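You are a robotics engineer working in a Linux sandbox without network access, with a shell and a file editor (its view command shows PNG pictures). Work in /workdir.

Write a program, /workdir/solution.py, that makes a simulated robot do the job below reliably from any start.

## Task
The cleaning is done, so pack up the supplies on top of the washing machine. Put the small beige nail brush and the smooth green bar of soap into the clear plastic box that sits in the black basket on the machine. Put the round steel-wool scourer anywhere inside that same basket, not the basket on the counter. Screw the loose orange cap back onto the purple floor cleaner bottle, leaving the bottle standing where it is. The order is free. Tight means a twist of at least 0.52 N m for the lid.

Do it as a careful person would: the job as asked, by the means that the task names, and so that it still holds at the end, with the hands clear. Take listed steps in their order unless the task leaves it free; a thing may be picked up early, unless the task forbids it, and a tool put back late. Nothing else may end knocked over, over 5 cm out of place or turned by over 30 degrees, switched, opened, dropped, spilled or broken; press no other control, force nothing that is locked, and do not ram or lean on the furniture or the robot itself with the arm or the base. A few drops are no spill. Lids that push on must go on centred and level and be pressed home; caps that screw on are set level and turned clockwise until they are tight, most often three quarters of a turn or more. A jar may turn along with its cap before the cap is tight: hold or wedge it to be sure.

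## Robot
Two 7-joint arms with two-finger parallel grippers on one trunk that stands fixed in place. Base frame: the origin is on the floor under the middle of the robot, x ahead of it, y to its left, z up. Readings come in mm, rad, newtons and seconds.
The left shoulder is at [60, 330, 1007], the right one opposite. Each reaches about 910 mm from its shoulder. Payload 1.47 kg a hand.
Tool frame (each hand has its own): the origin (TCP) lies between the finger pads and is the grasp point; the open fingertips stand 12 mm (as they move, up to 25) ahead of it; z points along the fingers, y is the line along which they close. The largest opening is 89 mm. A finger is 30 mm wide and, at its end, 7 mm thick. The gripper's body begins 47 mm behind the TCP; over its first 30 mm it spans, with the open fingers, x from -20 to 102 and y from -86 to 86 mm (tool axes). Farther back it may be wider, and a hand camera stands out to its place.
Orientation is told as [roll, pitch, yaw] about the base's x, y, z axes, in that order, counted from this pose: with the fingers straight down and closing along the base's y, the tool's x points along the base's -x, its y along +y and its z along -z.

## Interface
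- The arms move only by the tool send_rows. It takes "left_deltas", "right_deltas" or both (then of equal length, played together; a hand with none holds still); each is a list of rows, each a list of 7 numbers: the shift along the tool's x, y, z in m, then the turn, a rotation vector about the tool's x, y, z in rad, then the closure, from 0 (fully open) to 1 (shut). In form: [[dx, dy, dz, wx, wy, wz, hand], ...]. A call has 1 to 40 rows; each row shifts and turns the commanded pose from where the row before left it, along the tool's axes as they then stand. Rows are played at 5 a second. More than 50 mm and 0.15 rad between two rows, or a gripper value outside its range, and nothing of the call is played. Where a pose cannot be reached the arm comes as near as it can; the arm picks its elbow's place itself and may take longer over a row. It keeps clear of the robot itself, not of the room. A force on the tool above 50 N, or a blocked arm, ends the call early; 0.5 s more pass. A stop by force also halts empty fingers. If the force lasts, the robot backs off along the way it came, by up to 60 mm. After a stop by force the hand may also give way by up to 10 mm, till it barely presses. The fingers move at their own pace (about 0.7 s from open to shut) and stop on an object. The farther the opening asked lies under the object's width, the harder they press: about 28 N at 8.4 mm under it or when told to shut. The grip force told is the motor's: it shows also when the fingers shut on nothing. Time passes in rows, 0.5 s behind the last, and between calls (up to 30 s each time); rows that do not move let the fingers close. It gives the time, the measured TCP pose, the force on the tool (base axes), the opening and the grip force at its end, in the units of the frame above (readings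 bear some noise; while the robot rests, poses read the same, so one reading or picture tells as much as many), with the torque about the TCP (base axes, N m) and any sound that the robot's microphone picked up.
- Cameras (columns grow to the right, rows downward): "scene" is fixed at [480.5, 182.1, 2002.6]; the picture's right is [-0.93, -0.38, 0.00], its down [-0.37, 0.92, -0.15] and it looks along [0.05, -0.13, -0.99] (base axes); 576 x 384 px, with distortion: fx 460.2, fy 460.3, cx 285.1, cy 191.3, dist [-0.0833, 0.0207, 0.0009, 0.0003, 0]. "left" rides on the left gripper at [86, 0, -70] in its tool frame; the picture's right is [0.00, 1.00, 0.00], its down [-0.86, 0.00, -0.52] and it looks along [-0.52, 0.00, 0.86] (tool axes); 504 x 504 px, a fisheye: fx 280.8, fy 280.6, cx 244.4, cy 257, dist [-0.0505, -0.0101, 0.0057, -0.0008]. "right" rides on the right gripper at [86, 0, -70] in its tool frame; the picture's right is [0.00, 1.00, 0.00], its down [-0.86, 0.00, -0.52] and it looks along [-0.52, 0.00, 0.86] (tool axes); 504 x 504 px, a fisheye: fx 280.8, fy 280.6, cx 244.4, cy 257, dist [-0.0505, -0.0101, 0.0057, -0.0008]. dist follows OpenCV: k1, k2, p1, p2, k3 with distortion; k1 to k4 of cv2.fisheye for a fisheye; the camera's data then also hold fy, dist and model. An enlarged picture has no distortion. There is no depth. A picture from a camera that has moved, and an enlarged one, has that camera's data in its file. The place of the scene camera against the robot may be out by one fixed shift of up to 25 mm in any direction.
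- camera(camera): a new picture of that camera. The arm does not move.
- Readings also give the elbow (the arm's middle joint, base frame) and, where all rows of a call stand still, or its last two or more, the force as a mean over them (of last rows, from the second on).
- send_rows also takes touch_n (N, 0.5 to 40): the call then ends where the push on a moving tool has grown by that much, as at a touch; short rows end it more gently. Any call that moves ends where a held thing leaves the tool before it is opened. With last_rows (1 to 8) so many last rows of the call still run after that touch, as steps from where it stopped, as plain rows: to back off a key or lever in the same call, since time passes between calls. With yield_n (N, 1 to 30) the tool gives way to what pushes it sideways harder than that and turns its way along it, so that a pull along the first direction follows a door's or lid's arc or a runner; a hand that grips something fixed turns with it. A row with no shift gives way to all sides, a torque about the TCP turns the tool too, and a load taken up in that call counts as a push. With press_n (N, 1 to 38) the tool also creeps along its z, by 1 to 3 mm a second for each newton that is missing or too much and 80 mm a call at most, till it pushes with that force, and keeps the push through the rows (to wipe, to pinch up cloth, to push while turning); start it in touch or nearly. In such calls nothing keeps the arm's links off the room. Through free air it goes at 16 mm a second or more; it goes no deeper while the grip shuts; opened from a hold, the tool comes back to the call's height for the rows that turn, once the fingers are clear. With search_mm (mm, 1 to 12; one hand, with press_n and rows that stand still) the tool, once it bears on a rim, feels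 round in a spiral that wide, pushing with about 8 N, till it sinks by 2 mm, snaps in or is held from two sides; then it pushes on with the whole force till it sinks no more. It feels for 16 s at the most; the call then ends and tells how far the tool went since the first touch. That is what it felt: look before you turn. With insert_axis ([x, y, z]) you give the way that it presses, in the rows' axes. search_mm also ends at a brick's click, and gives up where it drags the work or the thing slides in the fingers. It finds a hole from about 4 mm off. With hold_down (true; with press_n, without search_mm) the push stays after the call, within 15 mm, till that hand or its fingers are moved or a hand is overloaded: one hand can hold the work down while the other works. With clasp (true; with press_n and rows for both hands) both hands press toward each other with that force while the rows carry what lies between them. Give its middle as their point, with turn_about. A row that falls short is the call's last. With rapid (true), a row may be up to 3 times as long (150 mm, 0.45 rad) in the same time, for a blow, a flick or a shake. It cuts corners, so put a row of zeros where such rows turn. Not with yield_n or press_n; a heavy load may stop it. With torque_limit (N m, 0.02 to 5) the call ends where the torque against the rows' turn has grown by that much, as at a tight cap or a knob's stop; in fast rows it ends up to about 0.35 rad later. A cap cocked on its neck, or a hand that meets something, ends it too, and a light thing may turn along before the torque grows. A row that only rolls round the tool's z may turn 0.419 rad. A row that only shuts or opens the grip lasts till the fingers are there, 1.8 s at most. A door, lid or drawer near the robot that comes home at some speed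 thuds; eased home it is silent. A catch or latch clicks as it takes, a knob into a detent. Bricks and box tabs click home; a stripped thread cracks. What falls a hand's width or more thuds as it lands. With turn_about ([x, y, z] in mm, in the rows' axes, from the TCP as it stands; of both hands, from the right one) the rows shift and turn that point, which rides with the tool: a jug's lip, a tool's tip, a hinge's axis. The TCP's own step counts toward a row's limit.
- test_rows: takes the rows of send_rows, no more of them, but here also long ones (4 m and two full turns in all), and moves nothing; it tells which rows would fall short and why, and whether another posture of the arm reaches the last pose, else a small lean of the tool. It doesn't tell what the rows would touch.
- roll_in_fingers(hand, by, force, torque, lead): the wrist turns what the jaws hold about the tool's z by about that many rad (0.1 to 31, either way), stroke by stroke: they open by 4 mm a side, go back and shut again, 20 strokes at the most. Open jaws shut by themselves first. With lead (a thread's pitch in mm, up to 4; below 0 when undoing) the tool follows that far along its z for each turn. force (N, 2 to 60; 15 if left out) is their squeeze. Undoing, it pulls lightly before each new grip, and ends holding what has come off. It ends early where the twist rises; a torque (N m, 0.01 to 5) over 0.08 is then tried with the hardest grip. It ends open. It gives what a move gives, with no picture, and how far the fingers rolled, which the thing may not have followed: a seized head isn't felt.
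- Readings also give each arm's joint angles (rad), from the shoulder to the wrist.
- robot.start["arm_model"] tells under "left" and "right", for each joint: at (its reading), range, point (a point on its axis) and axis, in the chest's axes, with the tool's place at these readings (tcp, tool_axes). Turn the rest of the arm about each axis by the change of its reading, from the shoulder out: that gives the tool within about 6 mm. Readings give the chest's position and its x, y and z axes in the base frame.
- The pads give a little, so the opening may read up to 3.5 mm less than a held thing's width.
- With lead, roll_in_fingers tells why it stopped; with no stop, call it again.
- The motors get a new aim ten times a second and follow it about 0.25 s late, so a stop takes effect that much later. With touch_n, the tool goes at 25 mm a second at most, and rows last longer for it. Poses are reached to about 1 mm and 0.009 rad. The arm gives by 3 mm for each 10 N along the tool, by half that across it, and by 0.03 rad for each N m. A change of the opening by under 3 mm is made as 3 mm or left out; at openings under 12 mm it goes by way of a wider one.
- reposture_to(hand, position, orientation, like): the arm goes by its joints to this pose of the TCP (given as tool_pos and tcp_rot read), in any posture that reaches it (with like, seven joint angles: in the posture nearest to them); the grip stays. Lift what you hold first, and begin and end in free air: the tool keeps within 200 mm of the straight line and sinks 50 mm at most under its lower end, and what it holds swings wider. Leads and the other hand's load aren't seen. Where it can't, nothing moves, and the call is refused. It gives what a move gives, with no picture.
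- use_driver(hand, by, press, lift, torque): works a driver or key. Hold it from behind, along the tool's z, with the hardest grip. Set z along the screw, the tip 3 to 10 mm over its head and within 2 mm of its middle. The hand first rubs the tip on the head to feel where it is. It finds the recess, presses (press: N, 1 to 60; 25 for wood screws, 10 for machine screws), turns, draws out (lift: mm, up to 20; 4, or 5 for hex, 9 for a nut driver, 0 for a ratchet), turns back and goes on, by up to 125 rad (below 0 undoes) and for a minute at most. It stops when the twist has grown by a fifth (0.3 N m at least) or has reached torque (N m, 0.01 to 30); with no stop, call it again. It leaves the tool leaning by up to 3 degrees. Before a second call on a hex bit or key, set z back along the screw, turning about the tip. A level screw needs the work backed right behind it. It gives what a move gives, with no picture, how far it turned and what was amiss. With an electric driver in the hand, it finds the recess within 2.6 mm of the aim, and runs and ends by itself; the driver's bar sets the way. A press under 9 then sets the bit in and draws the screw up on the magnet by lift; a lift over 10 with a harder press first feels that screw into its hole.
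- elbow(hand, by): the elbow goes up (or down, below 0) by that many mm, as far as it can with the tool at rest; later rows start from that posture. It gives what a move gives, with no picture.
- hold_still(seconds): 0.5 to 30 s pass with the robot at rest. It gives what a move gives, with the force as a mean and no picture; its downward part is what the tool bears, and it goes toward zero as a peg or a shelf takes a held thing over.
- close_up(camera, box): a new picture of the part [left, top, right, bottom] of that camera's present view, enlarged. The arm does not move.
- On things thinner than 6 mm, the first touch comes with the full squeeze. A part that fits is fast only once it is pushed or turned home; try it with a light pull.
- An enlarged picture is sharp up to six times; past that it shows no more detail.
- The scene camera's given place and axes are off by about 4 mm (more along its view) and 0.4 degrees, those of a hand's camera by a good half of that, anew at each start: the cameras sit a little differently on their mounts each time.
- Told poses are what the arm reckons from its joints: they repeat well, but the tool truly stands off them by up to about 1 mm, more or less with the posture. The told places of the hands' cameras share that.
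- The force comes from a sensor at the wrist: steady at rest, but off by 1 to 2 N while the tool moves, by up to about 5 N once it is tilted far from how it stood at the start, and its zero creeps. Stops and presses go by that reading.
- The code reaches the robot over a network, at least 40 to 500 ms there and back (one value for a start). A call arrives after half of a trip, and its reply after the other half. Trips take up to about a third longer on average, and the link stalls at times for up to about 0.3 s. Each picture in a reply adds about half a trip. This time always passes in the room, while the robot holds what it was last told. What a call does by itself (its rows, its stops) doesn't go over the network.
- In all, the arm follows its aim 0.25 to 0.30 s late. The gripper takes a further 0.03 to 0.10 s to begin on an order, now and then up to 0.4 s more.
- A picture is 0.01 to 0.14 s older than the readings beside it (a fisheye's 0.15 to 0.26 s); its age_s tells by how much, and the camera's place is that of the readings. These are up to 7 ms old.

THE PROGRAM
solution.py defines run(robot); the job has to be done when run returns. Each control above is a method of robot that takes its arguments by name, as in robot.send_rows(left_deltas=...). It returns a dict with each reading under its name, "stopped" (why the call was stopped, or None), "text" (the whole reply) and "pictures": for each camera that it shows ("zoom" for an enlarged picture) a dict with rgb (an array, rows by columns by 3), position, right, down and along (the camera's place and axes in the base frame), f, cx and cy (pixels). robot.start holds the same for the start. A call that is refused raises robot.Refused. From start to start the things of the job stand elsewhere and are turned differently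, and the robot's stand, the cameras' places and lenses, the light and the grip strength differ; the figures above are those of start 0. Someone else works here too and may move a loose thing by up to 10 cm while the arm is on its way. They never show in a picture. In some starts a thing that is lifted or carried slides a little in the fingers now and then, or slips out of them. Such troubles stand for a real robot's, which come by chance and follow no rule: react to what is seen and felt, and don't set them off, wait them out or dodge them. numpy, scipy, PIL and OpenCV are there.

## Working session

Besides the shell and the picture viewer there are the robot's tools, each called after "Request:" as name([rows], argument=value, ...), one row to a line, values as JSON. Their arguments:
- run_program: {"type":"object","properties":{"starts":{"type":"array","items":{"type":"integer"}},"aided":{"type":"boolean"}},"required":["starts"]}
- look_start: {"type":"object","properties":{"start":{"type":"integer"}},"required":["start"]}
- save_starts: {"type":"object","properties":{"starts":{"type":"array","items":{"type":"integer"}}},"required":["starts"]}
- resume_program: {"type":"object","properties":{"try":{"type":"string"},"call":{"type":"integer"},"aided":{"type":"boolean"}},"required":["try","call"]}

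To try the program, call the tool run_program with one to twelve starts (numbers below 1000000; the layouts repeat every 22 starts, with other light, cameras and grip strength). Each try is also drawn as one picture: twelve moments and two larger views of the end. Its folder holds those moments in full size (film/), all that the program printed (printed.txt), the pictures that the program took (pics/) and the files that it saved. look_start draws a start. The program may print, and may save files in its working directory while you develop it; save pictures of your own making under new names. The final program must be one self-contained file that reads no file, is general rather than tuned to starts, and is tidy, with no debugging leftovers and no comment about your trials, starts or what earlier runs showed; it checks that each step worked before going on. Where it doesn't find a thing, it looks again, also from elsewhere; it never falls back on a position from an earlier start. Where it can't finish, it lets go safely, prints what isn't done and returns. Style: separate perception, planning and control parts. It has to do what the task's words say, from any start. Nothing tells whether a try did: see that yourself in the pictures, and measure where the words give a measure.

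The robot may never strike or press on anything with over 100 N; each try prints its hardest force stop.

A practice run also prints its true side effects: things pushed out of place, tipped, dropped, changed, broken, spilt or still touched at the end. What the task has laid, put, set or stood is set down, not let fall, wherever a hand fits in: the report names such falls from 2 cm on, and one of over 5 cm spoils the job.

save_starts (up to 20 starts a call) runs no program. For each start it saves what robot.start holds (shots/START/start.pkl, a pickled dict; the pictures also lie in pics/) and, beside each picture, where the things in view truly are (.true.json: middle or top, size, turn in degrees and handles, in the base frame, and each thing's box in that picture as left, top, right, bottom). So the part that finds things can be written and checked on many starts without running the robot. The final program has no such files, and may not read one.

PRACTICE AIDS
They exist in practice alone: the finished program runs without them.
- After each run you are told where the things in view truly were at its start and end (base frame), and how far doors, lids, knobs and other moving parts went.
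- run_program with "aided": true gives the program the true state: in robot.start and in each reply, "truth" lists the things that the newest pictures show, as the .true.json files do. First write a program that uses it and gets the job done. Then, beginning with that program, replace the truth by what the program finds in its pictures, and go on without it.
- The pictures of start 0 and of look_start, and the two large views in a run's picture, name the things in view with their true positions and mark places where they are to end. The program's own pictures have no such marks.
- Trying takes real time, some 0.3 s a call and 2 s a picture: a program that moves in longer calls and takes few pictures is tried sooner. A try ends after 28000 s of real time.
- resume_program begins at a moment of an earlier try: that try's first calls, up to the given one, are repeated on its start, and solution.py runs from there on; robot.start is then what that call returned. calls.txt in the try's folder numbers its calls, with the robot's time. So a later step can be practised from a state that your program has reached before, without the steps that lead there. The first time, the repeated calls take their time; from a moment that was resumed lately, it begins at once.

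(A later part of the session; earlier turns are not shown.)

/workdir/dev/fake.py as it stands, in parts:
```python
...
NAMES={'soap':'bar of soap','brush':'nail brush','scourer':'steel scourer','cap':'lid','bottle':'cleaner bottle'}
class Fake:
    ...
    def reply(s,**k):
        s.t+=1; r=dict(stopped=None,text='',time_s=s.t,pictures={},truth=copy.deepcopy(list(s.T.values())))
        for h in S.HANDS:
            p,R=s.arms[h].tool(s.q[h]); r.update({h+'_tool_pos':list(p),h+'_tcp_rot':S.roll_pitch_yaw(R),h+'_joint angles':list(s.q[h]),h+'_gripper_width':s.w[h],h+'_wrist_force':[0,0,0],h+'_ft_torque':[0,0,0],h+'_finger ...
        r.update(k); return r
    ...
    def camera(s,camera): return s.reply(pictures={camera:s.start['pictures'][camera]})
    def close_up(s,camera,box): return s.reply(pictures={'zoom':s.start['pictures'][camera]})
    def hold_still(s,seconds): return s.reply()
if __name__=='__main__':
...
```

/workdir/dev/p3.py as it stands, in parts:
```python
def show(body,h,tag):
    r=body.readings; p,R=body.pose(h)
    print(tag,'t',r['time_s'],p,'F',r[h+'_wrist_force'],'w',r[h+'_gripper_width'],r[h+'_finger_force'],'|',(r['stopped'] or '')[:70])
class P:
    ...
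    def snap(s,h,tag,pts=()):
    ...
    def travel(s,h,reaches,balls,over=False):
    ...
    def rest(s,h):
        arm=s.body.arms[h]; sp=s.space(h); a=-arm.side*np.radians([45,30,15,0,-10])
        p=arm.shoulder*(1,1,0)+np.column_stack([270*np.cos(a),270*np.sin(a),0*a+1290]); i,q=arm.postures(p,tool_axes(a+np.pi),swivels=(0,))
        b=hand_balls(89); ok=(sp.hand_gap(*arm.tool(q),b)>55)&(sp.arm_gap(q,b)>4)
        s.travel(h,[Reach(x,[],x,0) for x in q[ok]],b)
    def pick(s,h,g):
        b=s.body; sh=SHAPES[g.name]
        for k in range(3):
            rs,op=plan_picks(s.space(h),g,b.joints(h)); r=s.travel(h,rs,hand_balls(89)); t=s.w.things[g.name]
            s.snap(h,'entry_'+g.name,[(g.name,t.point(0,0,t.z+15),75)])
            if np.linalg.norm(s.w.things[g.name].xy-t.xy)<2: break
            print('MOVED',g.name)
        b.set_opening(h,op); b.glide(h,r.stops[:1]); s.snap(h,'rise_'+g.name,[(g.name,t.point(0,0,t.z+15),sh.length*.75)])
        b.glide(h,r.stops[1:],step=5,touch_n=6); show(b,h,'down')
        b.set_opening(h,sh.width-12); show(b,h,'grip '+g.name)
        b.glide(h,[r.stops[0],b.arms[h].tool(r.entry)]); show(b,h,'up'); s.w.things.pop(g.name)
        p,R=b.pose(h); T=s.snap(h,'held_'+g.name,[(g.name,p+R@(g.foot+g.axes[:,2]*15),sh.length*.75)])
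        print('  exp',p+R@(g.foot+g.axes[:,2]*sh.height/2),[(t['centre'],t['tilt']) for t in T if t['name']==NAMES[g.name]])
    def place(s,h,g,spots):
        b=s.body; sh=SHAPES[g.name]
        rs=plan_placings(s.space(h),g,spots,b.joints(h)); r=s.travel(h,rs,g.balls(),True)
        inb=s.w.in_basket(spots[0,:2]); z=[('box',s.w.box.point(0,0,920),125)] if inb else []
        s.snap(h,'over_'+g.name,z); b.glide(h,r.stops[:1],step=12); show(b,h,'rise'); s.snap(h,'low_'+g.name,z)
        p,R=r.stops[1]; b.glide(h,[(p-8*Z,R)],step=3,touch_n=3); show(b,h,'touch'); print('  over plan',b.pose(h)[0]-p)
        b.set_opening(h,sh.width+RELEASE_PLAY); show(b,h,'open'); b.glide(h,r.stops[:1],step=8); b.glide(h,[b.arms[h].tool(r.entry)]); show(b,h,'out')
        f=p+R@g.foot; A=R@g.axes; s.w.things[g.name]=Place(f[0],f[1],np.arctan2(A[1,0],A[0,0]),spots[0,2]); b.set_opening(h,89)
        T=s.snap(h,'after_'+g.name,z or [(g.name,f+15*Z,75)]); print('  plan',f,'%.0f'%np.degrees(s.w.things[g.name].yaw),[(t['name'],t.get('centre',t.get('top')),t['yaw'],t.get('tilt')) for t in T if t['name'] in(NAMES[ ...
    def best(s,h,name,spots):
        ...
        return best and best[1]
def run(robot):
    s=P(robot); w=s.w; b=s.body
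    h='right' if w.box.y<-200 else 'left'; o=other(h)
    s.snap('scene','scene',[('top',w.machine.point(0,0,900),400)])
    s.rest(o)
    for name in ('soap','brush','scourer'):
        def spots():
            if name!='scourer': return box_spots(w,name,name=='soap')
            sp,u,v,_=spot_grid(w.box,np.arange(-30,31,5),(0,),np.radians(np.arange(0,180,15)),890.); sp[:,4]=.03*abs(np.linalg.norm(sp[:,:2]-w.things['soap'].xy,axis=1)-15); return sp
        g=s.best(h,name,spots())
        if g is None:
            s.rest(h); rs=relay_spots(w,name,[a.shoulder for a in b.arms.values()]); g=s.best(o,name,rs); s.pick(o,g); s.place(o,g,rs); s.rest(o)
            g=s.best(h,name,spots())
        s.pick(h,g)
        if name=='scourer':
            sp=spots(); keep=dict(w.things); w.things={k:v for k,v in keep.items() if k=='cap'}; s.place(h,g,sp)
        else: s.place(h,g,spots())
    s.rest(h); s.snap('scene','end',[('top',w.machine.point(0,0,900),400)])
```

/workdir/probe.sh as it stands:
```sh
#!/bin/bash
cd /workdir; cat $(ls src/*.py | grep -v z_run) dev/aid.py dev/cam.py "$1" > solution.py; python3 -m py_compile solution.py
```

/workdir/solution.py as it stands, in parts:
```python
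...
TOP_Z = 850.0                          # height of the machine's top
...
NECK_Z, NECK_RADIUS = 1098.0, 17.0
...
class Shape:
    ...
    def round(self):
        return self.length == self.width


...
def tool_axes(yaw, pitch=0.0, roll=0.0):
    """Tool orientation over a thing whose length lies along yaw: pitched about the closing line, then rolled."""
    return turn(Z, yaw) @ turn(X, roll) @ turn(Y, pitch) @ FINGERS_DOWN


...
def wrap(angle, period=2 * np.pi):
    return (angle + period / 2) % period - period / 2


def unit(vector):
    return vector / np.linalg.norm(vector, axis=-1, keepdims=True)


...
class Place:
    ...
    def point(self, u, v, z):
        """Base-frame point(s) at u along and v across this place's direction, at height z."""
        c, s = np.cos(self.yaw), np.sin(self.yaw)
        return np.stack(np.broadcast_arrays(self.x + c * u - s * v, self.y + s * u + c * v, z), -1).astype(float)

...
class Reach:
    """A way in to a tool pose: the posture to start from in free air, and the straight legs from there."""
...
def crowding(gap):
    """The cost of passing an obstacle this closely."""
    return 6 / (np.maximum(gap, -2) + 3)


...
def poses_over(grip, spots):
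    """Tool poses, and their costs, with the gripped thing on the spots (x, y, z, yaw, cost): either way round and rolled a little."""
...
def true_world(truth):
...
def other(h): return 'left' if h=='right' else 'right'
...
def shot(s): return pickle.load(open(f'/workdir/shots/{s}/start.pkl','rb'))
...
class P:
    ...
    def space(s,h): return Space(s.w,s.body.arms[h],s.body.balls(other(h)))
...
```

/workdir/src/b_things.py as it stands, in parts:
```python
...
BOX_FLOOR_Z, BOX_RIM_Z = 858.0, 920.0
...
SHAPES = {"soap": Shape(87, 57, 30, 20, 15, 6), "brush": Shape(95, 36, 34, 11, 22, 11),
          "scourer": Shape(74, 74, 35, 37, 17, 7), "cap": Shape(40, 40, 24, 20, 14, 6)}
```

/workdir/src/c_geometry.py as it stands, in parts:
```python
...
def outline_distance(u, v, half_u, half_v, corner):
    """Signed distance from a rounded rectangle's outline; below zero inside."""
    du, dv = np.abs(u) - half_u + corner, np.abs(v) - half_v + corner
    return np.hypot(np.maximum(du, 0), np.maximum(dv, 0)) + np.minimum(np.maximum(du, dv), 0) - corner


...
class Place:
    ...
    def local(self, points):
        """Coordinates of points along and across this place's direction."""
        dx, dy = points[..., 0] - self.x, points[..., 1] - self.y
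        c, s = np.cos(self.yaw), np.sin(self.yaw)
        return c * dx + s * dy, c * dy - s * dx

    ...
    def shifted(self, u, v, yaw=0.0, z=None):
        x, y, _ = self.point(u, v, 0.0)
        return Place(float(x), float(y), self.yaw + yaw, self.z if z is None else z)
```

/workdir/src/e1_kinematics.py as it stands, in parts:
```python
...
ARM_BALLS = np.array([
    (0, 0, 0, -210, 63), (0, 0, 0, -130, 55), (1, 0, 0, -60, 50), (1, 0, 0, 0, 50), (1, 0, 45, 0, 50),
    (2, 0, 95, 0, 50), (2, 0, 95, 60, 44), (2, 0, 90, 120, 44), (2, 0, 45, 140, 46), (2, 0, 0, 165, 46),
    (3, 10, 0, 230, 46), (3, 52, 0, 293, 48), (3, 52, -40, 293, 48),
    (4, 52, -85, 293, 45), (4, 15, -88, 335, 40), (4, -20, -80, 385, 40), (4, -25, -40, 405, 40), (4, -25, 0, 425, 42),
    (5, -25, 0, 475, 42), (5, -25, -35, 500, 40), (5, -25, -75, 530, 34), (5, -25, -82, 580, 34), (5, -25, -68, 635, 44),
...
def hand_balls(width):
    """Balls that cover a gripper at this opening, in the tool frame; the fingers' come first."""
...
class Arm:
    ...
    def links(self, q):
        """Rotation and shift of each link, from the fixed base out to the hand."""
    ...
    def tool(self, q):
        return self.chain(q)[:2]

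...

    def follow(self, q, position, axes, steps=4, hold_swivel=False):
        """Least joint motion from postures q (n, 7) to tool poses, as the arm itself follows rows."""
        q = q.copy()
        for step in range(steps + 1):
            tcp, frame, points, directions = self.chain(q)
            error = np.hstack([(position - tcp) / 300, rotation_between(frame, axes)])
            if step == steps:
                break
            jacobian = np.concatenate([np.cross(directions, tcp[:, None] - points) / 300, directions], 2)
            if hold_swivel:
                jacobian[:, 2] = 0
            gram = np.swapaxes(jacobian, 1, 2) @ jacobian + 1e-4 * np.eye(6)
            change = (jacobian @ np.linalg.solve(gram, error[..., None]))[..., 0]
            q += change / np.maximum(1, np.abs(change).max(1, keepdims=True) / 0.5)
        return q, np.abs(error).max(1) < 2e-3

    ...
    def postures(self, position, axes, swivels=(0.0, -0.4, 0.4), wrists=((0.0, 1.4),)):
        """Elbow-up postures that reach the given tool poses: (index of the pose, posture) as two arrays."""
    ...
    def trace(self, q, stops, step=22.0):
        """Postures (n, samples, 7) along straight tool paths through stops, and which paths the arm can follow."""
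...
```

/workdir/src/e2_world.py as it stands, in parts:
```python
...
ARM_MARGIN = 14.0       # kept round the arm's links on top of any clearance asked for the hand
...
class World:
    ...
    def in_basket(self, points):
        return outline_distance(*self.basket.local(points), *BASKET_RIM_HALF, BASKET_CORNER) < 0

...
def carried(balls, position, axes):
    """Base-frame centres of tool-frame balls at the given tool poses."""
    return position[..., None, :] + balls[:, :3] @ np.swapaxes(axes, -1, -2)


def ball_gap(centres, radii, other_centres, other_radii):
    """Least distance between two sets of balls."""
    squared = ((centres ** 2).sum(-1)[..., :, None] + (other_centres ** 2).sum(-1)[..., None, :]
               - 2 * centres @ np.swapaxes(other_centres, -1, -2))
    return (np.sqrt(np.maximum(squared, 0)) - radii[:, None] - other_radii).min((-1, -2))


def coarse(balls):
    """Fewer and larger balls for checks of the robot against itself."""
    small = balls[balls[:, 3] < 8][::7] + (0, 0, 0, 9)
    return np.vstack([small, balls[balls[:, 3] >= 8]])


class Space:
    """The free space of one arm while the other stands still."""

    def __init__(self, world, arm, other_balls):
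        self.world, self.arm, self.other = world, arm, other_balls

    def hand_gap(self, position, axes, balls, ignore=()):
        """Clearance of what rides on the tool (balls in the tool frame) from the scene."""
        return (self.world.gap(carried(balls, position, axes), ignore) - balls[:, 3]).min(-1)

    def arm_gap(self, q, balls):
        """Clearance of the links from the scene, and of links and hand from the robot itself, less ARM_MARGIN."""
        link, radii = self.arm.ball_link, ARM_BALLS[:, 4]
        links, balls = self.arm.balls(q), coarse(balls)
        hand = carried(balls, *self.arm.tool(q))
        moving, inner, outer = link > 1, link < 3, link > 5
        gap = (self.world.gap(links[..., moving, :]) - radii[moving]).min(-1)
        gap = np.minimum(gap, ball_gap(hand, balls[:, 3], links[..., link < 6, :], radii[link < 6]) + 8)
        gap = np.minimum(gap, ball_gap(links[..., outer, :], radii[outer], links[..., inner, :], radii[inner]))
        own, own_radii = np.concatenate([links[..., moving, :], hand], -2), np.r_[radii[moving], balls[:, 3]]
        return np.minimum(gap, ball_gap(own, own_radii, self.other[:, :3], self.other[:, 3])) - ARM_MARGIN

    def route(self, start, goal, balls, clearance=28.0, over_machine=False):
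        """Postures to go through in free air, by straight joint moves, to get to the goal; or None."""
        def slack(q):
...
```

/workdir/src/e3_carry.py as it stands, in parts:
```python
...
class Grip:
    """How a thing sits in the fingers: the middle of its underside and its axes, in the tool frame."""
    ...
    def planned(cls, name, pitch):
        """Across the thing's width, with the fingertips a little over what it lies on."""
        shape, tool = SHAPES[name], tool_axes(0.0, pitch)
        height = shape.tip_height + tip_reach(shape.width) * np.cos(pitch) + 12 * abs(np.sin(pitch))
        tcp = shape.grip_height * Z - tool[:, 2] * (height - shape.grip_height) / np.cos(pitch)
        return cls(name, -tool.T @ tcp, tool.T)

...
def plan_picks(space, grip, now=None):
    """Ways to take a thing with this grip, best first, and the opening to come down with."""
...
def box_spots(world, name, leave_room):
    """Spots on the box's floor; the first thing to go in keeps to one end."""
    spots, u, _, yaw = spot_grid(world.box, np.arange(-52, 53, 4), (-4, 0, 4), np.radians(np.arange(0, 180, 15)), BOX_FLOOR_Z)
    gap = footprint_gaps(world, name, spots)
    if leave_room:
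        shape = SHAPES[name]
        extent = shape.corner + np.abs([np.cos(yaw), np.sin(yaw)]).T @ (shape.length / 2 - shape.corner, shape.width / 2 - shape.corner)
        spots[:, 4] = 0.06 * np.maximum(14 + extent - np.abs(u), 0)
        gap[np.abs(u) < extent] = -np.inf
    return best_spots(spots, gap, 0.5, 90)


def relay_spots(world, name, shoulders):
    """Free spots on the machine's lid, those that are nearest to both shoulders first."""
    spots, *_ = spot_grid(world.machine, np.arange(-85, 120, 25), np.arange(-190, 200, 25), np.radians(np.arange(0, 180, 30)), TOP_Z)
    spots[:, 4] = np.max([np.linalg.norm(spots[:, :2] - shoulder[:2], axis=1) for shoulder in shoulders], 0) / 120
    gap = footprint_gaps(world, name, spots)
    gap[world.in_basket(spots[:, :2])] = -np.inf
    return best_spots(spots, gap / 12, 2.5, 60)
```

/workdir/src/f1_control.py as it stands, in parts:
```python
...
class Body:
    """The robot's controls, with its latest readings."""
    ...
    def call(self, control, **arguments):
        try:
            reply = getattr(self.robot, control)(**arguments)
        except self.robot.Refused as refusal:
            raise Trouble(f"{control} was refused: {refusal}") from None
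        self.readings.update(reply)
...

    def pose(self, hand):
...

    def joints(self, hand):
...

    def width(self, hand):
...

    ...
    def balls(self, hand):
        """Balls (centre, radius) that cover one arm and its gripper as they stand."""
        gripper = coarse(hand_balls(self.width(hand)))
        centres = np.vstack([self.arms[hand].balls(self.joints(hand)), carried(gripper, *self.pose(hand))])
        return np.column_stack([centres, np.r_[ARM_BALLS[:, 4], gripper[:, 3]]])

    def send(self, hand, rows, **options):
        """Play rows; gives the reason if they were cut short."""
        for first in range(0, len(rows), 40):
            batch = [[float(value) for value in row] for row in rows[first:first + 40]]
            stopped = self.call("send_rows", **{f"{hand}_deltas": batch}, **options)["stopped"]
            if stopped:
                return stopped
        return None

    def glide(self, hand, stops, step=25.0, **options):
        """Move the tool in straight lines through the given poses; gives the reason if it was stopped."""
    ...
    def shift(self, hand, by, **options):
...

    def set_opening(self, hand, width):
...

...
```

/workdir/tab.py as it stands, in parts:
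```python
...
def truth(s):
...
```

View /tmp/m.png

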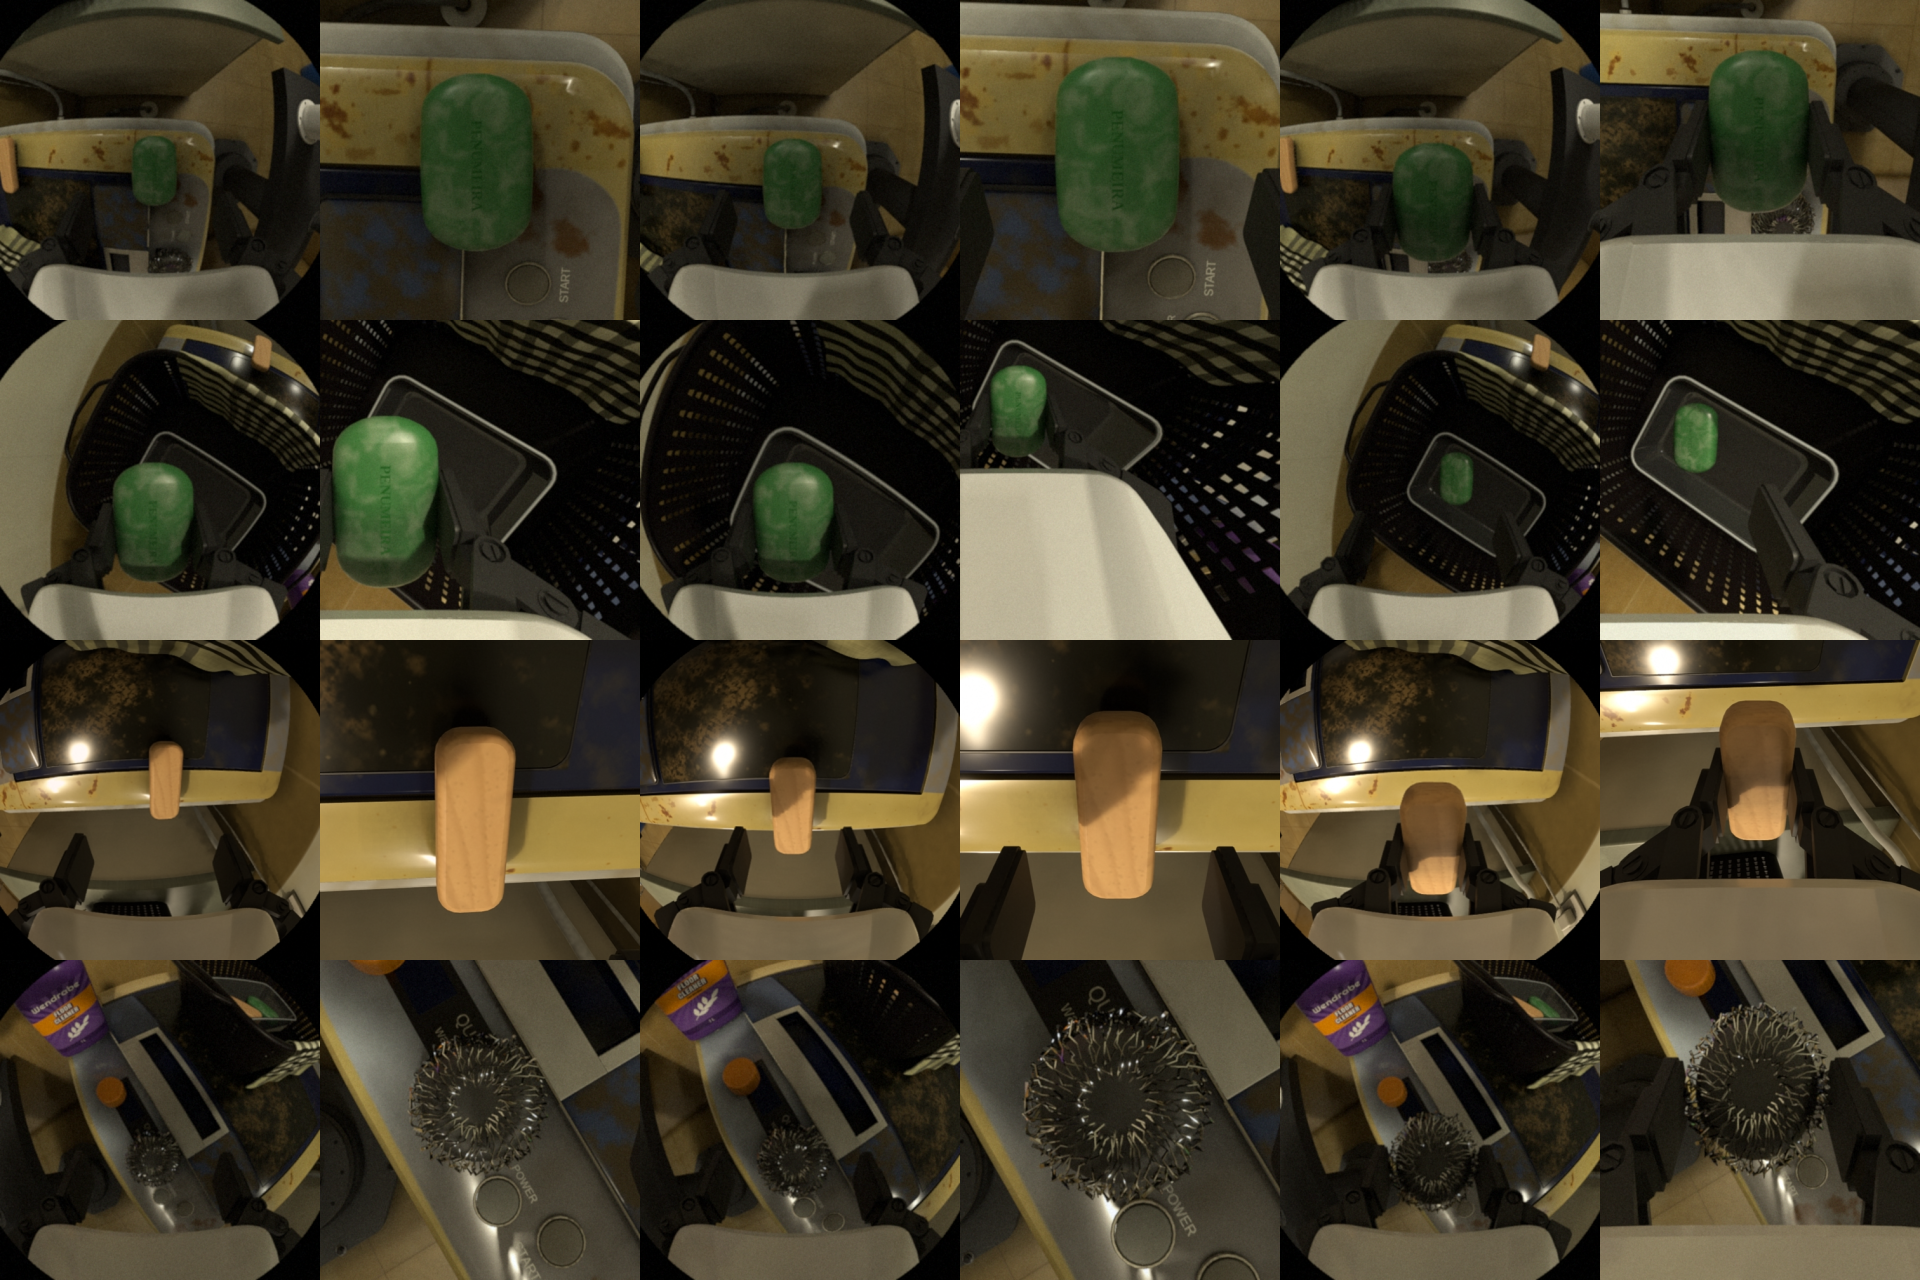

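```bash
cd /workdir; cat > src/e4_bottle.py <<'E'


# ======================================================================================
# Planning: one hand holds the bottle while the other screws the cap on
# ======================================================================================

SIDE_WRISTS = ((0.0, 1.4), (0.0, -0.6), (1.5, 1.0), (-1.5, 1.0), (2.6, 0.8), (-2.6, 0.8))
HOLD_OPENING = 84.0
HOVER_Z, SCREWED_Z = NECK_Z + 66, NECK_Z + 8     # of the TCP with the cap in the fingers
STROKE = 1.6                                     # how far the wrist may roll either way while it screws


def plan_bottle_holds(space):
    """Ways to take the bottle by its flat sides, best first."""
    bottle, arm = space.world.bottle, space.arm
    side, skew, dip, camera_up, height = np.array(list(itertools.product(
        (0, np.pi), np.radians((0, 11, -11)), np.radians((0, 15, 30, 45)), (0, 1), (110, 135, 155)))).T
    axes = np.where(camera_up[:, None, None] > 0, tool_axes(bottle.yaw + side + skew + np.pi, np.pi / 2 - dip),
                    tool_axes(bottle.yaw + side + skew, dip - np.pi / 2))
    position = bottle.point(0, 0, TOP_Z + height) - (14 + 30 * np.sin(dip) ** 2)[:, None] * unit(axes[..., 2] * (1, 1, 0))
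    balls = hand_balls(HOLD_OPENING)
    fits = np.flatnonzero((space.hand_gap(position, axes, balls, ["bottle"]) > 8) & (space.hand_gap(position, axes, balls) > 1))
    index, q = arm.postures(position[fits], axes[fits], (0.0, -0.6, 0.6), SIDE_WRISTS)
    first = np.unique(np.round(q * 8), axis=0, return_index=True)[1]
    first = first[space.arm_gap(q[first], balls) > 0] if len(q) else first
    index, q = fits[index[first]], q[first]
    cost = 0.6 * dip[index] + 4 * np.abs(skew[index]) + 0.3 * np.abs(q[:, 2]) + 0.01 * np.abs(height[index] - 130)
    reaches = []
    for back, up in ((80, 0), (55, 60), (20, 125)):
        if not len(q):
            break
        position_in, axes_in = position[index], axes[index]
        path, good = arm.trace(q, [(position_in - back * axes_in[..., 2] + up * Z, axes_in)], step=30.0)
        tools = arm.tool(path)
        gap = np.minimum(space.hand_gap(*tools, balls, ["bottle"]).min(1) - 8, space.arm_gap(path[:, ::-2], balls).min(1))
        good &= (gap > 0) & (space.hand_gap(*tools, balls).min(1) > 1)
        total = cost + crowding(gap) + 0.003 * up + 0.15 / (np.abs(path[..., 5]).min(1) + 0.05)
        reaches += [Reach(path[k, -1], [(position_in[k], axes_in[k])], q[k], total[k]) for k in np.flatnonzero(good)]
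        index, q, cost = index[~good], q[~good], cost[~good]
    return sorted(reaches, key=lambda reach: reach.cost)


def plan_screwings(space):
    """Ways to stand over the bottle's neck, each with the balls that the arm sweeps while it screws."""
    arm, bottle = space.arm, space.world.bottle
    axes = tool_axes(np.arange(12) * np.pi / 6)
    index, q = arm.postures(np.tile(bottle.point(0, 0, HOVER_Z), (len(axes), 1)), axes, (0.0, -0.5, 0.5, -1.0, 1.0))
    keep = np.abs(q[:, 6]) + STROKE < arm.limits[6, 1]
    axes, q = axes[index[keep]], q[keep]
    if not len(q):
        return []
    path, good = arm.trace(q, [(bottle.point(0, 0, SCREWED_Z), axes)])
    balls, screwings = hand_balls(60.0), []
    for k in np.flatnonzero(good):
        swept = np.vstack([q[k], path[k, -1] + np.outer(np.linspace(-STROKE, STROKE, 11), np.eye(7)[6])])
        gap = min(space.arm_gap(swept, balls).min(), space.hand_gap(*arm.tool(swept), balls, ["bottle"]).min() - 8)
        if gap > 0:
            cover = np.vstack([arm.cover(swept[0], balls), arm.cover(swept[1], balls), *[arm.cover(p, balls)[len(ARM_BALLS):] for p in swept[2:]]])
            screwings.append((Reach(q[k], [], path[k, -1], crowding(gap) + 0.3 * abs(q[k, 2]) + 0.05 * abs(q[k, 6])), cover))
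    return screwings


def plan_capping(world, screwing_arm, holding_arm):
    """Pairs of ways for the screwing and the holding arm that keep clear of each other, best first."""
    holds = plan_bottle_holds(Space(world, holding_arm))[:250]
    if not holds:
        return []
    balls = hand_balls(HOLD_OPENING)
    covers = np.array([np.vstack([holding_arm.cover(q, balls) for q in (hold.entry, hold.final)]) for hold in holds])
    hold_costs, pairs = np.array([hold.cost for hold in holds]), []
    for screwing, cover in plan_screwings(Space(world, screwing_arm)):
        gap = ball_gap(covers[..., :3], covers[0, :, 3], cover[:, :3], cover[:, 3]) - ARM_MARGIN
        cost = screwing.cost + hold_costs + crowding(gap)
        pairs += [(cost[k], screwing, holds[k]) for k in np.flatnonzero(gap > 0)]
    return sorted(pairs, key=lambda pair: pair[0])
E
python3 - <<'E'
p='/workdir/src/e1_kinematics.py'; s=open(p).read()
s=s.replace('''    def follow(self''','''    def cover(self, q, gripper):
        """Balls (centre, radius) that cover the arm in one posture, and the gripper's balls on it."""
        gripper = coarse(gripper)
        centres = np.vstack([self.balls(q), carried(gripper, *self.tool(q))])
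        return np.column_stack([centres, np.r_[ARM_BALLS[:, 4], gripper[:, 3]]])

    def follow(self''')
open(p,'w').write(s)
p='/workdir/src/e2_world.py'; s=open(p).read()
s=s.replace('''    """The free space of one arm while the other stands still."""

    def __init__(self, world, arm, other_balls):''','''    """The free space of one arm, with the other arm standing still where its balls are given."""

    def __init__(self, world, arm, other_balls=None):''')
s=s.replace('''        own, own_radii = np.concatenate([links[..., moving, :], hand], -2), np.r_[radii[moving], balls[:, 3]]
        return np.minimum(gap, ball_gap(own, own_radii, self.other[:, :3], self.other[:, 3])) - ARM_MARGIN''','''        own, own_radii = np.concatenate([links[..., moving, :], hand], -2), np.r_[radii[moving], balls[:, 3]]
        gap = np.minimum(gap, chest_gap(own, own_radii))
        if self.other is not None:
            gap = np.minimum(gap, ball_gap(own, own_radii, self.other[:, :3], self.other[:, 3]))
        return gap - ARM_MARGIN''')
s=s.replace('''        gap = np.minimum(gap, chest_gap(own, own_radii))
''','')
open(p,'w').write(s)
p='/workdir/src/f1_control.py'; s=open(p).read()
a=s.index('        gripper = coarse(hand_balls(self.width'); b=s.index('    def send(')
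s=s[:a]+'        return self.arms[hand].cover(self.joints(hand), hand_balls(self.width(hand)))\n\n'+s[b:]
open(p,'w').write(s)
E
cat > dev/t8.py <<'E'
import sys,json; sys.path.insert(0,'/workdir'); 
from solution import *
import tab, time
for s in range(22):
    st=shot(s); T=list(tab.truth(s).values()); w=true_world(T); w.things.pop('cap')
    class R: start=st
    body=Body(R); b=w.bottle
    sc,ho=('right','left') if s==21 else ('left','right')
    t=time.time(); ps=plan_capping(w,body.arms[sc],body.arms[ho]); t=time.time()-t
    print(s,round(np.degrees(b.yaw)),len(ps),'%.1fs'%t,end=' ')
    if ps:
        c,a,r=ps[0]; p,R=r.stops[0]; print('c %.2f %.2f %.2f'%(c,a.cost,r.cost),'sw %.1f j7 %.1f'%(a.entry[2],a.entry[6]),r.final,'h %.0f'%(p[2]-850),'dip %.0f skew %.0f'%(np.degrees(np.arcsin(-R[2,2])),np.degrees(wrap(np.arctan2(R[1,2],R[0,2])-b.yaw,np.pi))),'cam %.0f'%R[2,0],'up %.0f'%(body.arms[ho].tool(r.entry)[0]-p)[2])
    else: print()
E
./probe.sh /tmp/e.py; python3 dev/t8.py
```

```text
0 -89 939 1.5s c 1.10 0.20 0.69 sw 0.0 j7 -0.2 [ 0.59  0.58  0.    1.94 -1.24 -1.03 -2.54] h 135 dip 15 skew 0 cam -1 up 21
1 0 161 0.9s c 2.26 0.35 1.01 sw 0.5 j7 0.2 [ 1.26  0.31  0.    1.84 -0.96  0.97 -1.32] h 110 dip 45 skew 0 cam -1 up 57
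2 -95 2184 2.5s c 1.05 0.23 0.37 sw 0.0 j7 -0.1 [ 0.61  0.28  0.    2.2   2.15  1.17 -2.61] h 135 dip 0 skew 0 cam 1 up 0
3 -112 948 1.4s c 1.04 0.36 0.57 sw 0.5 j7 -0.3 [0.85 0.14 0.   2.37 2.74 0.98 0.23] h 135 dip 0 skew 0 cam -1 up 0
4 106 1118 1.6s c 1.15 0.35 0.59 sw 0.5 j7 -0.2 [0.59 0.24 0.   2.1  1.59 1.16 0.84] h 135 dip 15 skew 0 cam -1 up 21
5 82 2540 3.0s c 1.02 0.21 0.37 sw 0.0 j7 0.4 [ 0.57  0.38  0.    2.06  2.15  1.14 -2.57] h 135 dip 0 skew -0 cam 1 up 0
6 -71 1498 1.8s c 1.43 0.23 0.96 sw 0.0 j7 -0.1 [ 0.47  0.55  0.    1.89  1.68  1.48 -2.44] h 110 dip 0 skew 0 cam 1 up 0
7 108 170 0.7s c 2.88 0.35 2.19 sw 0.5 j7 0.1 [ 0.59  0.67  0.    1.68 -1.43 -1.06 -2.32] h 155 dip 15 skew -11 cam -1 up 21
8 0 2585 3.2s c 0.95 0.20 0.53 sw 0.0 j7 -0.2 [ 1.18  0.47  0.    1.77 -1.6   1.1  -0.94] h 135 dip 15 skew 0 cam -1 up 21
9 0 2579 3.2s c 0.95 0.20 0.53 sw 0.0 j7 -0.2 [ 1.18  0.47  0.    1.77 -1.6   1.1  -0.95] h 135 dip 15 skew 0 cam -1 up 21
10 3 121 1.2s c 2.08 0.21 1.64 sw 0.0 j7 -0.3 [ 1.28  0.38  0.    1.85 -1.41  0.85 -1.12] h 110 dip 30 skew 11 cam -1 up 40
11 0 161 1.0s c 2.26 0.35 1.01 sw 0.5 j7 0.2 [ 1.26  0.31  0.    1.84 -0.96  0.97 -1.32] h 110 dip 45 skew 0 cam -1 up 57
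12 -3 727 2.1s c 1.11 0.36 0.52 sw -0.5 j7 -0.1 [ 1.3   0.51  0.    1.71 -1.49  1.24 -0.96] h 135 dip 15 skew 0 cam -1 up 21
13 0 161 0.9s c 2.26 0.35 1.01 sw 0.5 j7 0.2 [ 1.26  0.31  0.    1.84 -0.96  0.97 -1.32] h 110 dip 45 skew 0 cam -1 up 57
14 0 156 1.0s c 2.26 0.35 1.01 sw 0.5 j7 0.2 [ 1.26  0.31  0.    1.84 -0.96  0.97 -1.32] h 110 dip 45 skew 0 cam -1 up 57
15 -79 1112 1.3s c 0.98 0.35 0.51 sw 0.5 j7 0.2 [0.63 0.39 0.   2.05 1.92 1.29 0.65] h 135 dip 0 skew 0 cam -1 up 0
16 0 704 1.8s c 1.44 0.34 0.85 sw 0.0 j7 -0.2 [ 1.22  0.4   0.    1.82 -1.31  1.   -1.1 ] h 110 dip 30 skew 0 cam -1 up 40
17 120 230 0.8s c 3.04 0.23 2.47 sw 0.0 j7 -0.1 [0.53 0.38 0.   1.85 1.48 1.26 0.95] h 155 dip 15 skew -11 cam -1 up 21
18 -94 2925 2.6s c 0.86 0.20 0.54 sw 0.0 j7 0.1 [0.73 0.61 0.   1.69 2.17 1.01 0.66] h 135 dip 0 skew 0 cam -1 up 0
19 0 699 1.9s c 1.44 0.34 0.85 sw 0.0 j7 -0.2 [ 1.22  0.4   0.    1.82 -1.31  1.   -1.1 ] h 110 dip 30 skew 0 cam -1 up 40
20 87 1693 1.7s c 1.00 0.35 0.53 sw 0.5 j7 0.2 [0.7  0.36 0.   2.09 2.19 1.12 0.55] h 135 dip 0 skew 0 cam -1 up 0
21 -45 3213 2.8s c 0.97 0.20 0.64 sw 0.0 j7 -0.2 [ 0.4   0.8   0.6   2.06  0.06 -1.22  2.7 ] h 135 dip 0 skew 0 cam -1 up 0
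```

```bash
cd /workdir; python3 - <<'E'
p='/workdir/src/b_things.py'; s=open(p).read()
s=s.replace('''
BOX_FLOOR_Z''','''LID_HANDLE = (-152.0, 0.0, 40.0, 105.0, 9.0)   # middle (u, v), half sizes and height of the lid's raised handle

BOX_FLOOR_Z''',1)
open(p,'w').write(s)
p='/workdir/src/e3_carry.py'; s=open(p).read()
s=s.replace('''    gap[world.in_basket(spots[:, :2])] = -np.inf
''','''    u, v = world.machine.local(spots[:, :2])
    on_handle = outline_distance(u - LID_HANDLE[0], v - LID_HANDLE[1], *LID_HANDLE[2:4], 5.0) < SHAPES[name].length / 2 + 8
    gap[on_handle | world.in_basket(spots[:, :2])] = -np.inf
''')
open(p,'w').write(s)
p='/workdir/dev/p3.py'; s=open(p).read()
s=s.replace("def show(body,h,tag):\n","def show(body,h,tag):\n    if tag in('down','rise','open','out','up') and not body.readings['stopped']: return\n")
s=s.replace("b.set_opening(h,sh.width-12); show","""
        if g.name=='scourer':
            b.set_opening(h,76); R=b.pose(h)[1]; b.closure[h]=1-44/88.8; b.send(h,[[*(R.T@Z*.0016),0,0,0,1-x/88.8] for x in (68,60,52,44)]+[[0,0,0,0,0,0,b.closure[h]]]*2)
        else: b.set_opening(h,sh.width-12)
        show""").replace("\n        \n        if g.name","\n        if g.name")
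s=s.replace("""        for k in range(3):
            rs,op=plan_picks(s.space(h),g,b.joints(h)); r=s.travel(h,rs,hand_balls(89)); t=s.w.things[g.name]
""","""        for k in range(3):
            rs,op=plan_picks(s.space(h),g,b.joints(h)); r=s.travel(h,rs,hand_balls(89)); t=s.w.things[g.name]
            if g.name=='cap' and k==0:
                s.snap(h,'entry_cap',[('cap',t.point(0,0,t.z+15),45)]); q=r.entry.copy(); q[6]-=np.pi*np.sign(q[6]); s.travel(h,[Reach(q,[],q,0)],hand_balls(89))
                s.snap(h,'entry_cap',[('cap',t.point(0,0,t.z+15),45)]); rs,op=plan_picks(s.space(h),g,b.joints(h)); r=s.travel(h,rs,hand_balls(89))
""")
s=s.replace("""def run(robot):""","""    def cap(s,h,o):
        b=s.body; w=s.w; g=Grip.planned('cap',0.); s.pick(h,g)
        for k in range(3):
            ps=plan_capping(w,b.arms[h],b.arms[o]); t=w.bottle; s.travel(h,[ps[0][1]],g.balls(),True)
            s.snap(h,'hover_bottle',[('bottle',t.point(0,0,1000),150),('neck',t.point(0,0,1085),40),('cap',b.pose(h)[0]-15*Z,36)])
            if np.linalg.norm(w.bottle.xy-t.xy)<2: break
            print('MOVED bottle')
        b.set_opening(o,HOLD_OPENING); r=s.travel(o,[p[2] for p in ps if p[1] is ps[0][1]],hand_balls(89)); s.snap(o,'holder_bottle')
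        b.glide(o,r.stops,step=5,touch_n=4); show(b,o,'in'); b.set_opening(o,68); b.set_opening(o,50); show(b,o,'held')
        s.snap(h,'held_bottle',[('bottle',t.point(0,0,1000),150),('neck',t.point(0,0,1085),40)]); t=w.bottle
        T=[x for x in b.robot.camera(camera=h)['truth'] if x['name']=='cleaner bottle'][0]; print('  bottle',T['centre'],T['yaw'],T['tilt'])
        R=b.pose(h)[1]; n=t.shifted(-4.3*(T['tilt']>1)*np.sign(np.cos(t.yaw-w.machine.yaw)),0)
        b.glide(h,[(n.point(0,0,1135),R)]); b.glide(h,[(n.point(0,0,1100),R)],step=3,touch_n=3); show(b,h,'touch')
        rep=b.call('send_rows',**{h+'_deltas':[[0,0,0,0,0,0,b.closure[h]]]*5},press_n=8,search_mm=5); show(b,h,'search')
        rep=b.call('roll_in_fingers',hand=h,by=9,force=20,torque=.62,lead=3); print([l for l in rep['text'].split('\\n') if l.startswith(('fingers','strokes','stopped','sound'))]); show(b,h,'roll')
        b.set_opening(h,62); b.shift(h,58*Z); s.snap(h,'capped',[('cap',t.point(0,0,1090),40)])
        b.set_opening(o,68); b.set_opening(o,HOLD_OPENING); b.glide(o,[b.arms[o].tool(r.entry)],step=10); s.rest(o); b.set_opening(h,89); b.set_opening(o,89)
def run(robot):""")
s=s.replace("    s.rest(o)\n    for name","    s.rest(o); s.cap(h,o)\n    for name")
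s=s.replace("np.radians([45,30,15,0,-10])","np.radians([60,45,30,15,0,-10,-20,-30])")
s=s.replace("print('  plan',f,'%.0f'%np.degrees(s.w.things[g.name].yaw),[(t['name'],t.get('centre',t.get('top')),t['yaw'],t.get('tilt')) for t in T if t['name'] in(NAMES[g.name],'clear box')])","print('  plan',f,[(t['centre'],t.get('tilt')) for t in T if t['name']==NAMES[g.name]])")
open(p,'w').write(s)
p='/workdir/dev/fake.py'; s=open(p).read()
s=s.replace("    def hold_still","""    def roll_in_fingers(s,hand,**k):
        s.held.pop(hand,None); s.w[hand]=58; return s.reply(stopped='the twist at the wrist rose to the torque asked for')
    def hold_still""")
open(p,'w').write(s)
E
./probe.sh dev/p3.py; for i in 0 1 7 17 21; do python3 dev/fake.py $i 2>&1 | grep -E "pitch|====|cpu|Error|Trouble|FAKE|line" | cut -c1-200 | tr '\n' ' '; echo; done
```

```text
===== 0   File "/workdir/dev/fake.py", line 44, in <module>     print('=====',n); f=Fake(n); t=time.time(); S.run(f); print('cpu %.0f calls %d'%(time.time()-t,f.t))   File "/workdir/solution.py", line 953, in run   File "/workdir/solution.py", line 933, in cap   File "/workdir/solution.py", line 897, in pick   File "/workdir/solution.py", line 888, in travel     raise Trouble('no route %d'%len(reaches)) solution.Trouble: no route 0 
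===== 1   File "/workdir/dev/fake.py", line 44, in <module>     print('=====',n); f=Fake(n); t=time.time(); S.run(f); print('cpu %.0f calls %d'%(time.time()-t,f.t))   File "/workdir/solution.py", line 953, in run   File "/workdir/solution.py", line 933, in cap   File "/workdir/solution.py", line 897, in pick   File "/workdir/solution.py", line 888, in travel     raise Trouble('no route %d'%len(reaches)) solution.Trouble: no route 0 
===== 7 soap left pitch 0 cost 1.81 brush left pitch 20 cost 5.64 scourer left pitch 10 cost 2.46 cpu 8 calls 136 
===== 17   File "/workdir/dev/fake.py", line 44, in <module>     print('=====',n); f=Fake(n); t=time.time(); S.run(f); print('cpu %.0f calls %d'%(time.time()-t,f.t))   File "/workdir/solution.py", line 953, in run   File "/workdir/solution.py", line 933, in cap   File "/workdir/solution.py", line 897, in pick   File "/workdir/solution.py", line 888, in travel     raise Trouble('no route %d'%len(reaches)) solution.Trouble: no route 0 
===== 21 soap right pitch 0 cost 1.81 brush right pitch 10 cost 1.55 scourer right pitch 0 cost 2.20 cpu 10 calls 136 
```

```bash
cd /workdir; cat > /tmp/t.py <<'E'
import sys; sys.path.insert(0,'/workdir')
from solution import *
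import tab
for n in range(22):
  st=shot(n); st['truth']=list(tab.truth(n).values())
  class R: start=st
  s=P(R); h='left' if n<21 else 'right'; sp=Space(s.w,s.body.arms[h]); c=s.w.things['cap']
  g=Grip.planned('cap',0); p,A,cost=poses_over(g,np.array([(c.x,c.y,850,y,0) for y in np.arange(12)*np.pi/12]))
  gap=np.min([sp.hand_gap(p+dz*Z,A,hand_balls(56),('top','cap')) for dz in (0,30,60,105)],0)
  print(n,np.round(s.w.bottle.local(c.xy)),'best gap %.1f'%gap.max(),(gap>5).sum(),len(plan_picks(sp,g)[0]),[len(plan_picks(sp,Grip.planned('cap',np.radians(x)))[0]) for x in (10,20,-10)])
E
python3 /tmp/t.py; sed -n 893,900p solution.py
```

```text
0 [90. -2.] best gap -4.4 0 0 [0, 3, 0]
1 [   6. -130.] best gap 40.7 19 0 [16, 31, 22]
2 [97.  6.] best gap 0.8 0 0 [0, 3, 9]
3 [110.  35.] best gap 19.6 11 0 [1, 12, 13]
4 [-90.  22.] best gap -3.0 0 0 [0, 3, 0]
5 [-98.  -9.] best gap 2.3 0 0 [0, 4, 12]
6 [ 87. -28.] best gap -4.5 0 0 [0, 3, 0]
7 [-149.   55.] best gap 45.5 22 19 [34, 37, 40]
8 [   6. -130.] best gap 43.8 20 0 [21, 40, 29]
9 [   6. -130.] best gap 34.9 18 0 [21, 39, 29]
10 [  -0. -134.] best gap 48.9 20 0 [25, 37, 32]
11 [   6. -130.] best gap 41.3 20 0 [16, 28, 22]
12 [ 11. -99.] best gap 13.5 8 0 [0, 7, 18]
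13 [   6. -130.] best gap 42.0 20 0 [16, 31, 22]
14 [   6. -130.] best gap 42.0 17 0 [16, 31, 22]
15 [130. -37.] best gap 36.7 20 0 [11, 30, 26]
16 [   6. -130.] best gap 43.8 20 0 [18, 36, 27]
17 [-85.  50.] best gap 5.5 1 0 [0, 7, 9]
18 [161.  -1.] best gap 56.6 22 61 [54, 51, 51]
19 [   6. -130.] best gap 43.8 20 0 [18, 36, 27]
20 [-145.  -15.] best gap 43.4 21 0 [20, 41, 33]
21 [   6. -132.] best gap 43.5 20 55 [66, 57, 47]
        s.travel(h,[Reach(x,[],x,0) for x in q[ok]],b)
    def pick(s,h,g):
        b=s.body; sh=SHAPES[g.name]
        for k in range(3):
            rs,op=plan_picks(s.space(h),g,b.joints(h)); r=s.travel(h,rs,hand_balls(89)); t=s.w.things[g.name]
            if g.name=='cap' and k==0:
                s.snap(h,'entry_cap',[('cap',t.point(0,0,t.z+15),45)]); q=r.entry.copy(); q[6]-=np.pi*np.sign(q[6]); s.travel(h,[Reach(q,[],q,0)],hand_balls(89))
                s.snap(h,'entry_cap',[('cap',t.point(0,0,t.z+15),45)]); rs,op=plan_picks(s.space(h),g,b.joints(h)); r=s.travel(h,rs,hand_balls(89))
```

```bash
cd /workdir; cat > /tmp/t.py <<'E'
import sys; sys.path.insert(0,'/workdir')
from solution import *
import tab
for n in (1,8,15,20):
  st=shot(n); st['truth']=list(tab.truth(n).values())
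  class R: start=st
  s=P(R); h='left'; arm=s.body.arms[h]; sp=Space(s.w,arm); c=s.w.things['cap']
  for sw in (-1,-.7,-.4,0,.4,.7,1):
    i,q=arm.postures(c.point(0,0,880.)[None],tool_axes(np.array([np.pi*.75])),(sw,))
    if not len(q): continue
    g=s.w.gap(arm.balls(q)[0])-ARM_BALLS[:,4]; g[:5]=999
    print(n,sw,q[0],'ball',g.argmin(),'%.0f'%g.min(),arm.balls(q)[0][g.argmin()])
E
python3 /tmp/t.py
```

```text
1 -1 [ 1.67  0.   -1.    2.31  0.    0.83 -0.12] ball 22 -17 [ 382.33  160.71 1127.01]
1 -0.7 [ 1.37  0.   -0.7   2.31  0.    0.83 -0.12] ball 22 -17 [ 382.4   160.73 1127.01]
1 -0.4 [ 1.07  0.   -0.4   2.31  0.    0.83 -0.11] ball 22 -17 [ 382.44  160.73 1127.01]
1 0 [ 0.67  0.    0.    2.31  0.    0.83 -0.11] ball 22 -17 [ 382.49  160.74 1127.01]
1 0.4 [ 0.27  0.    0.4   2.31 -0.    0.83 -0.11] ball 22 -17 [ 382.53  160.75 1127.01]
1 0.7 [-0.03  0.    0.7   2.31 -0.    0.83 -0.11] ball 22 -17 [ 382.58  160.76 1127.01]
1 1 [-0.33  0.    1.    2.31 -0.    0.83 -0.11] ball 22 -17 [ 382.66  160.77 1127.01]
8 -1 [ 1.46  0.43 -1.    1.97  0.44  0.97 -0.54] ball 22 12 [ 442.15  144.21 1127.07]
8 -0.7 [ 1.2   0.32 -0.7   1.98  0.26  0.93 -0.42] ball 22 1 [ 453.32  150.85 1127.08]
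8 -0.4 [ 0.93  0.27 -0.4   1.99  0.13  0.91 -0.33] ball 22 -6 [ 461.49  154.6  1127.09]
8 0 [ 0.55  0.25  0.    1.99  0.    0.9  -0.23] ball 22 -12 [ 470.54  157.79 1127.09]
8 0.4 [ 0.18  0.27  0.4   1.99 -0.13  0.91 -0.14] ball 22 -16 [ 479.84  160.12 1127.09]
8 0.7 [-0.1   0.32  0.7   1.98 -0.26  0.93 -0.05] ball 22 -18 [ 488.72  161.51 1127.08]
8 1 [-0.35  0.43  1.    1.97 -0.44  0.97  0.07] ball 22 -18 [ 501.67  162.12 1127.07]
15 -1 [ 1.67  0.   -1.    2.31  0.    0.83 -0.12] ball 22 -8 [ 382.29  160.73 1127.13]
15 -0.7 [ 1.37  0.   -0.7   2.31  0.    0.83 -0.12] ball 22 -8 [ 382.37  160.75 1127.13]
15 -0.4 [ 1.07  0.   -0.4   2.31  0.    0.83 -0.11] ball 22 -9 [ 382.42  160.75 1127.13]
15 0 [ 0.67  0.    0.    2.31  0.    0.83 -0.11] ball 22 -9 [ 382.46  160.76 1127.13]
15 0.4 [ 0.27  0.    0.4   2.31 -0.    0.83 -0.11] ball 22 -9 [ 382.51  160.77 1127.13]
15 0.7 [-0.03  0.    0.7   2.31 -0.    0.83 -0.11] ball 22 -9 [ 382.55  160.78 1127.13]
15 1 [-0.33  0.    1.    2.31 -0.    0.83 -0.11] ball 22 -9 [ 382.62  160.79 1127.13]
20 -1 [ 1.57  0.22 -1.    2.15  0.24  0.88 -0.36] ball 22 7 [ 408.54  153.58 1127.11]
20 -0.7 [ 1.29  0.16 -0.7   2.16  0.13  0.87 -0.28] ball 22 1 [ 416.14  156.59 1127.11]
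20 -0.4 [ 1.    0.13 -0.4   2.16  0.07  0.86 -0.23] ball 22 -2 [ 420.93  158.14 1127.11]
20 0 [ 0.61  0.12  0.    2.16 -0.    0.86 -0.18] ball 22 -4 [ 425.9   159.49 1127.12]
20 0.4 [ 0.21  0.13  0.4   2.16 -0.07  0.86 -0.13] ball 22 -6 [ 430.94  160.58 1127.11]
20 0.7 [-0.08  0.16  0.7   2.16 -0.14  0.87 -0.08] ball 22 -8 [ 435.92  161.4  1127.11]
20 1 [-0.36  0.22  1.    2.15 -0.24  0.88 -0.  ] ball 22 -9 [ 444.06  162.21 1127.11]
```

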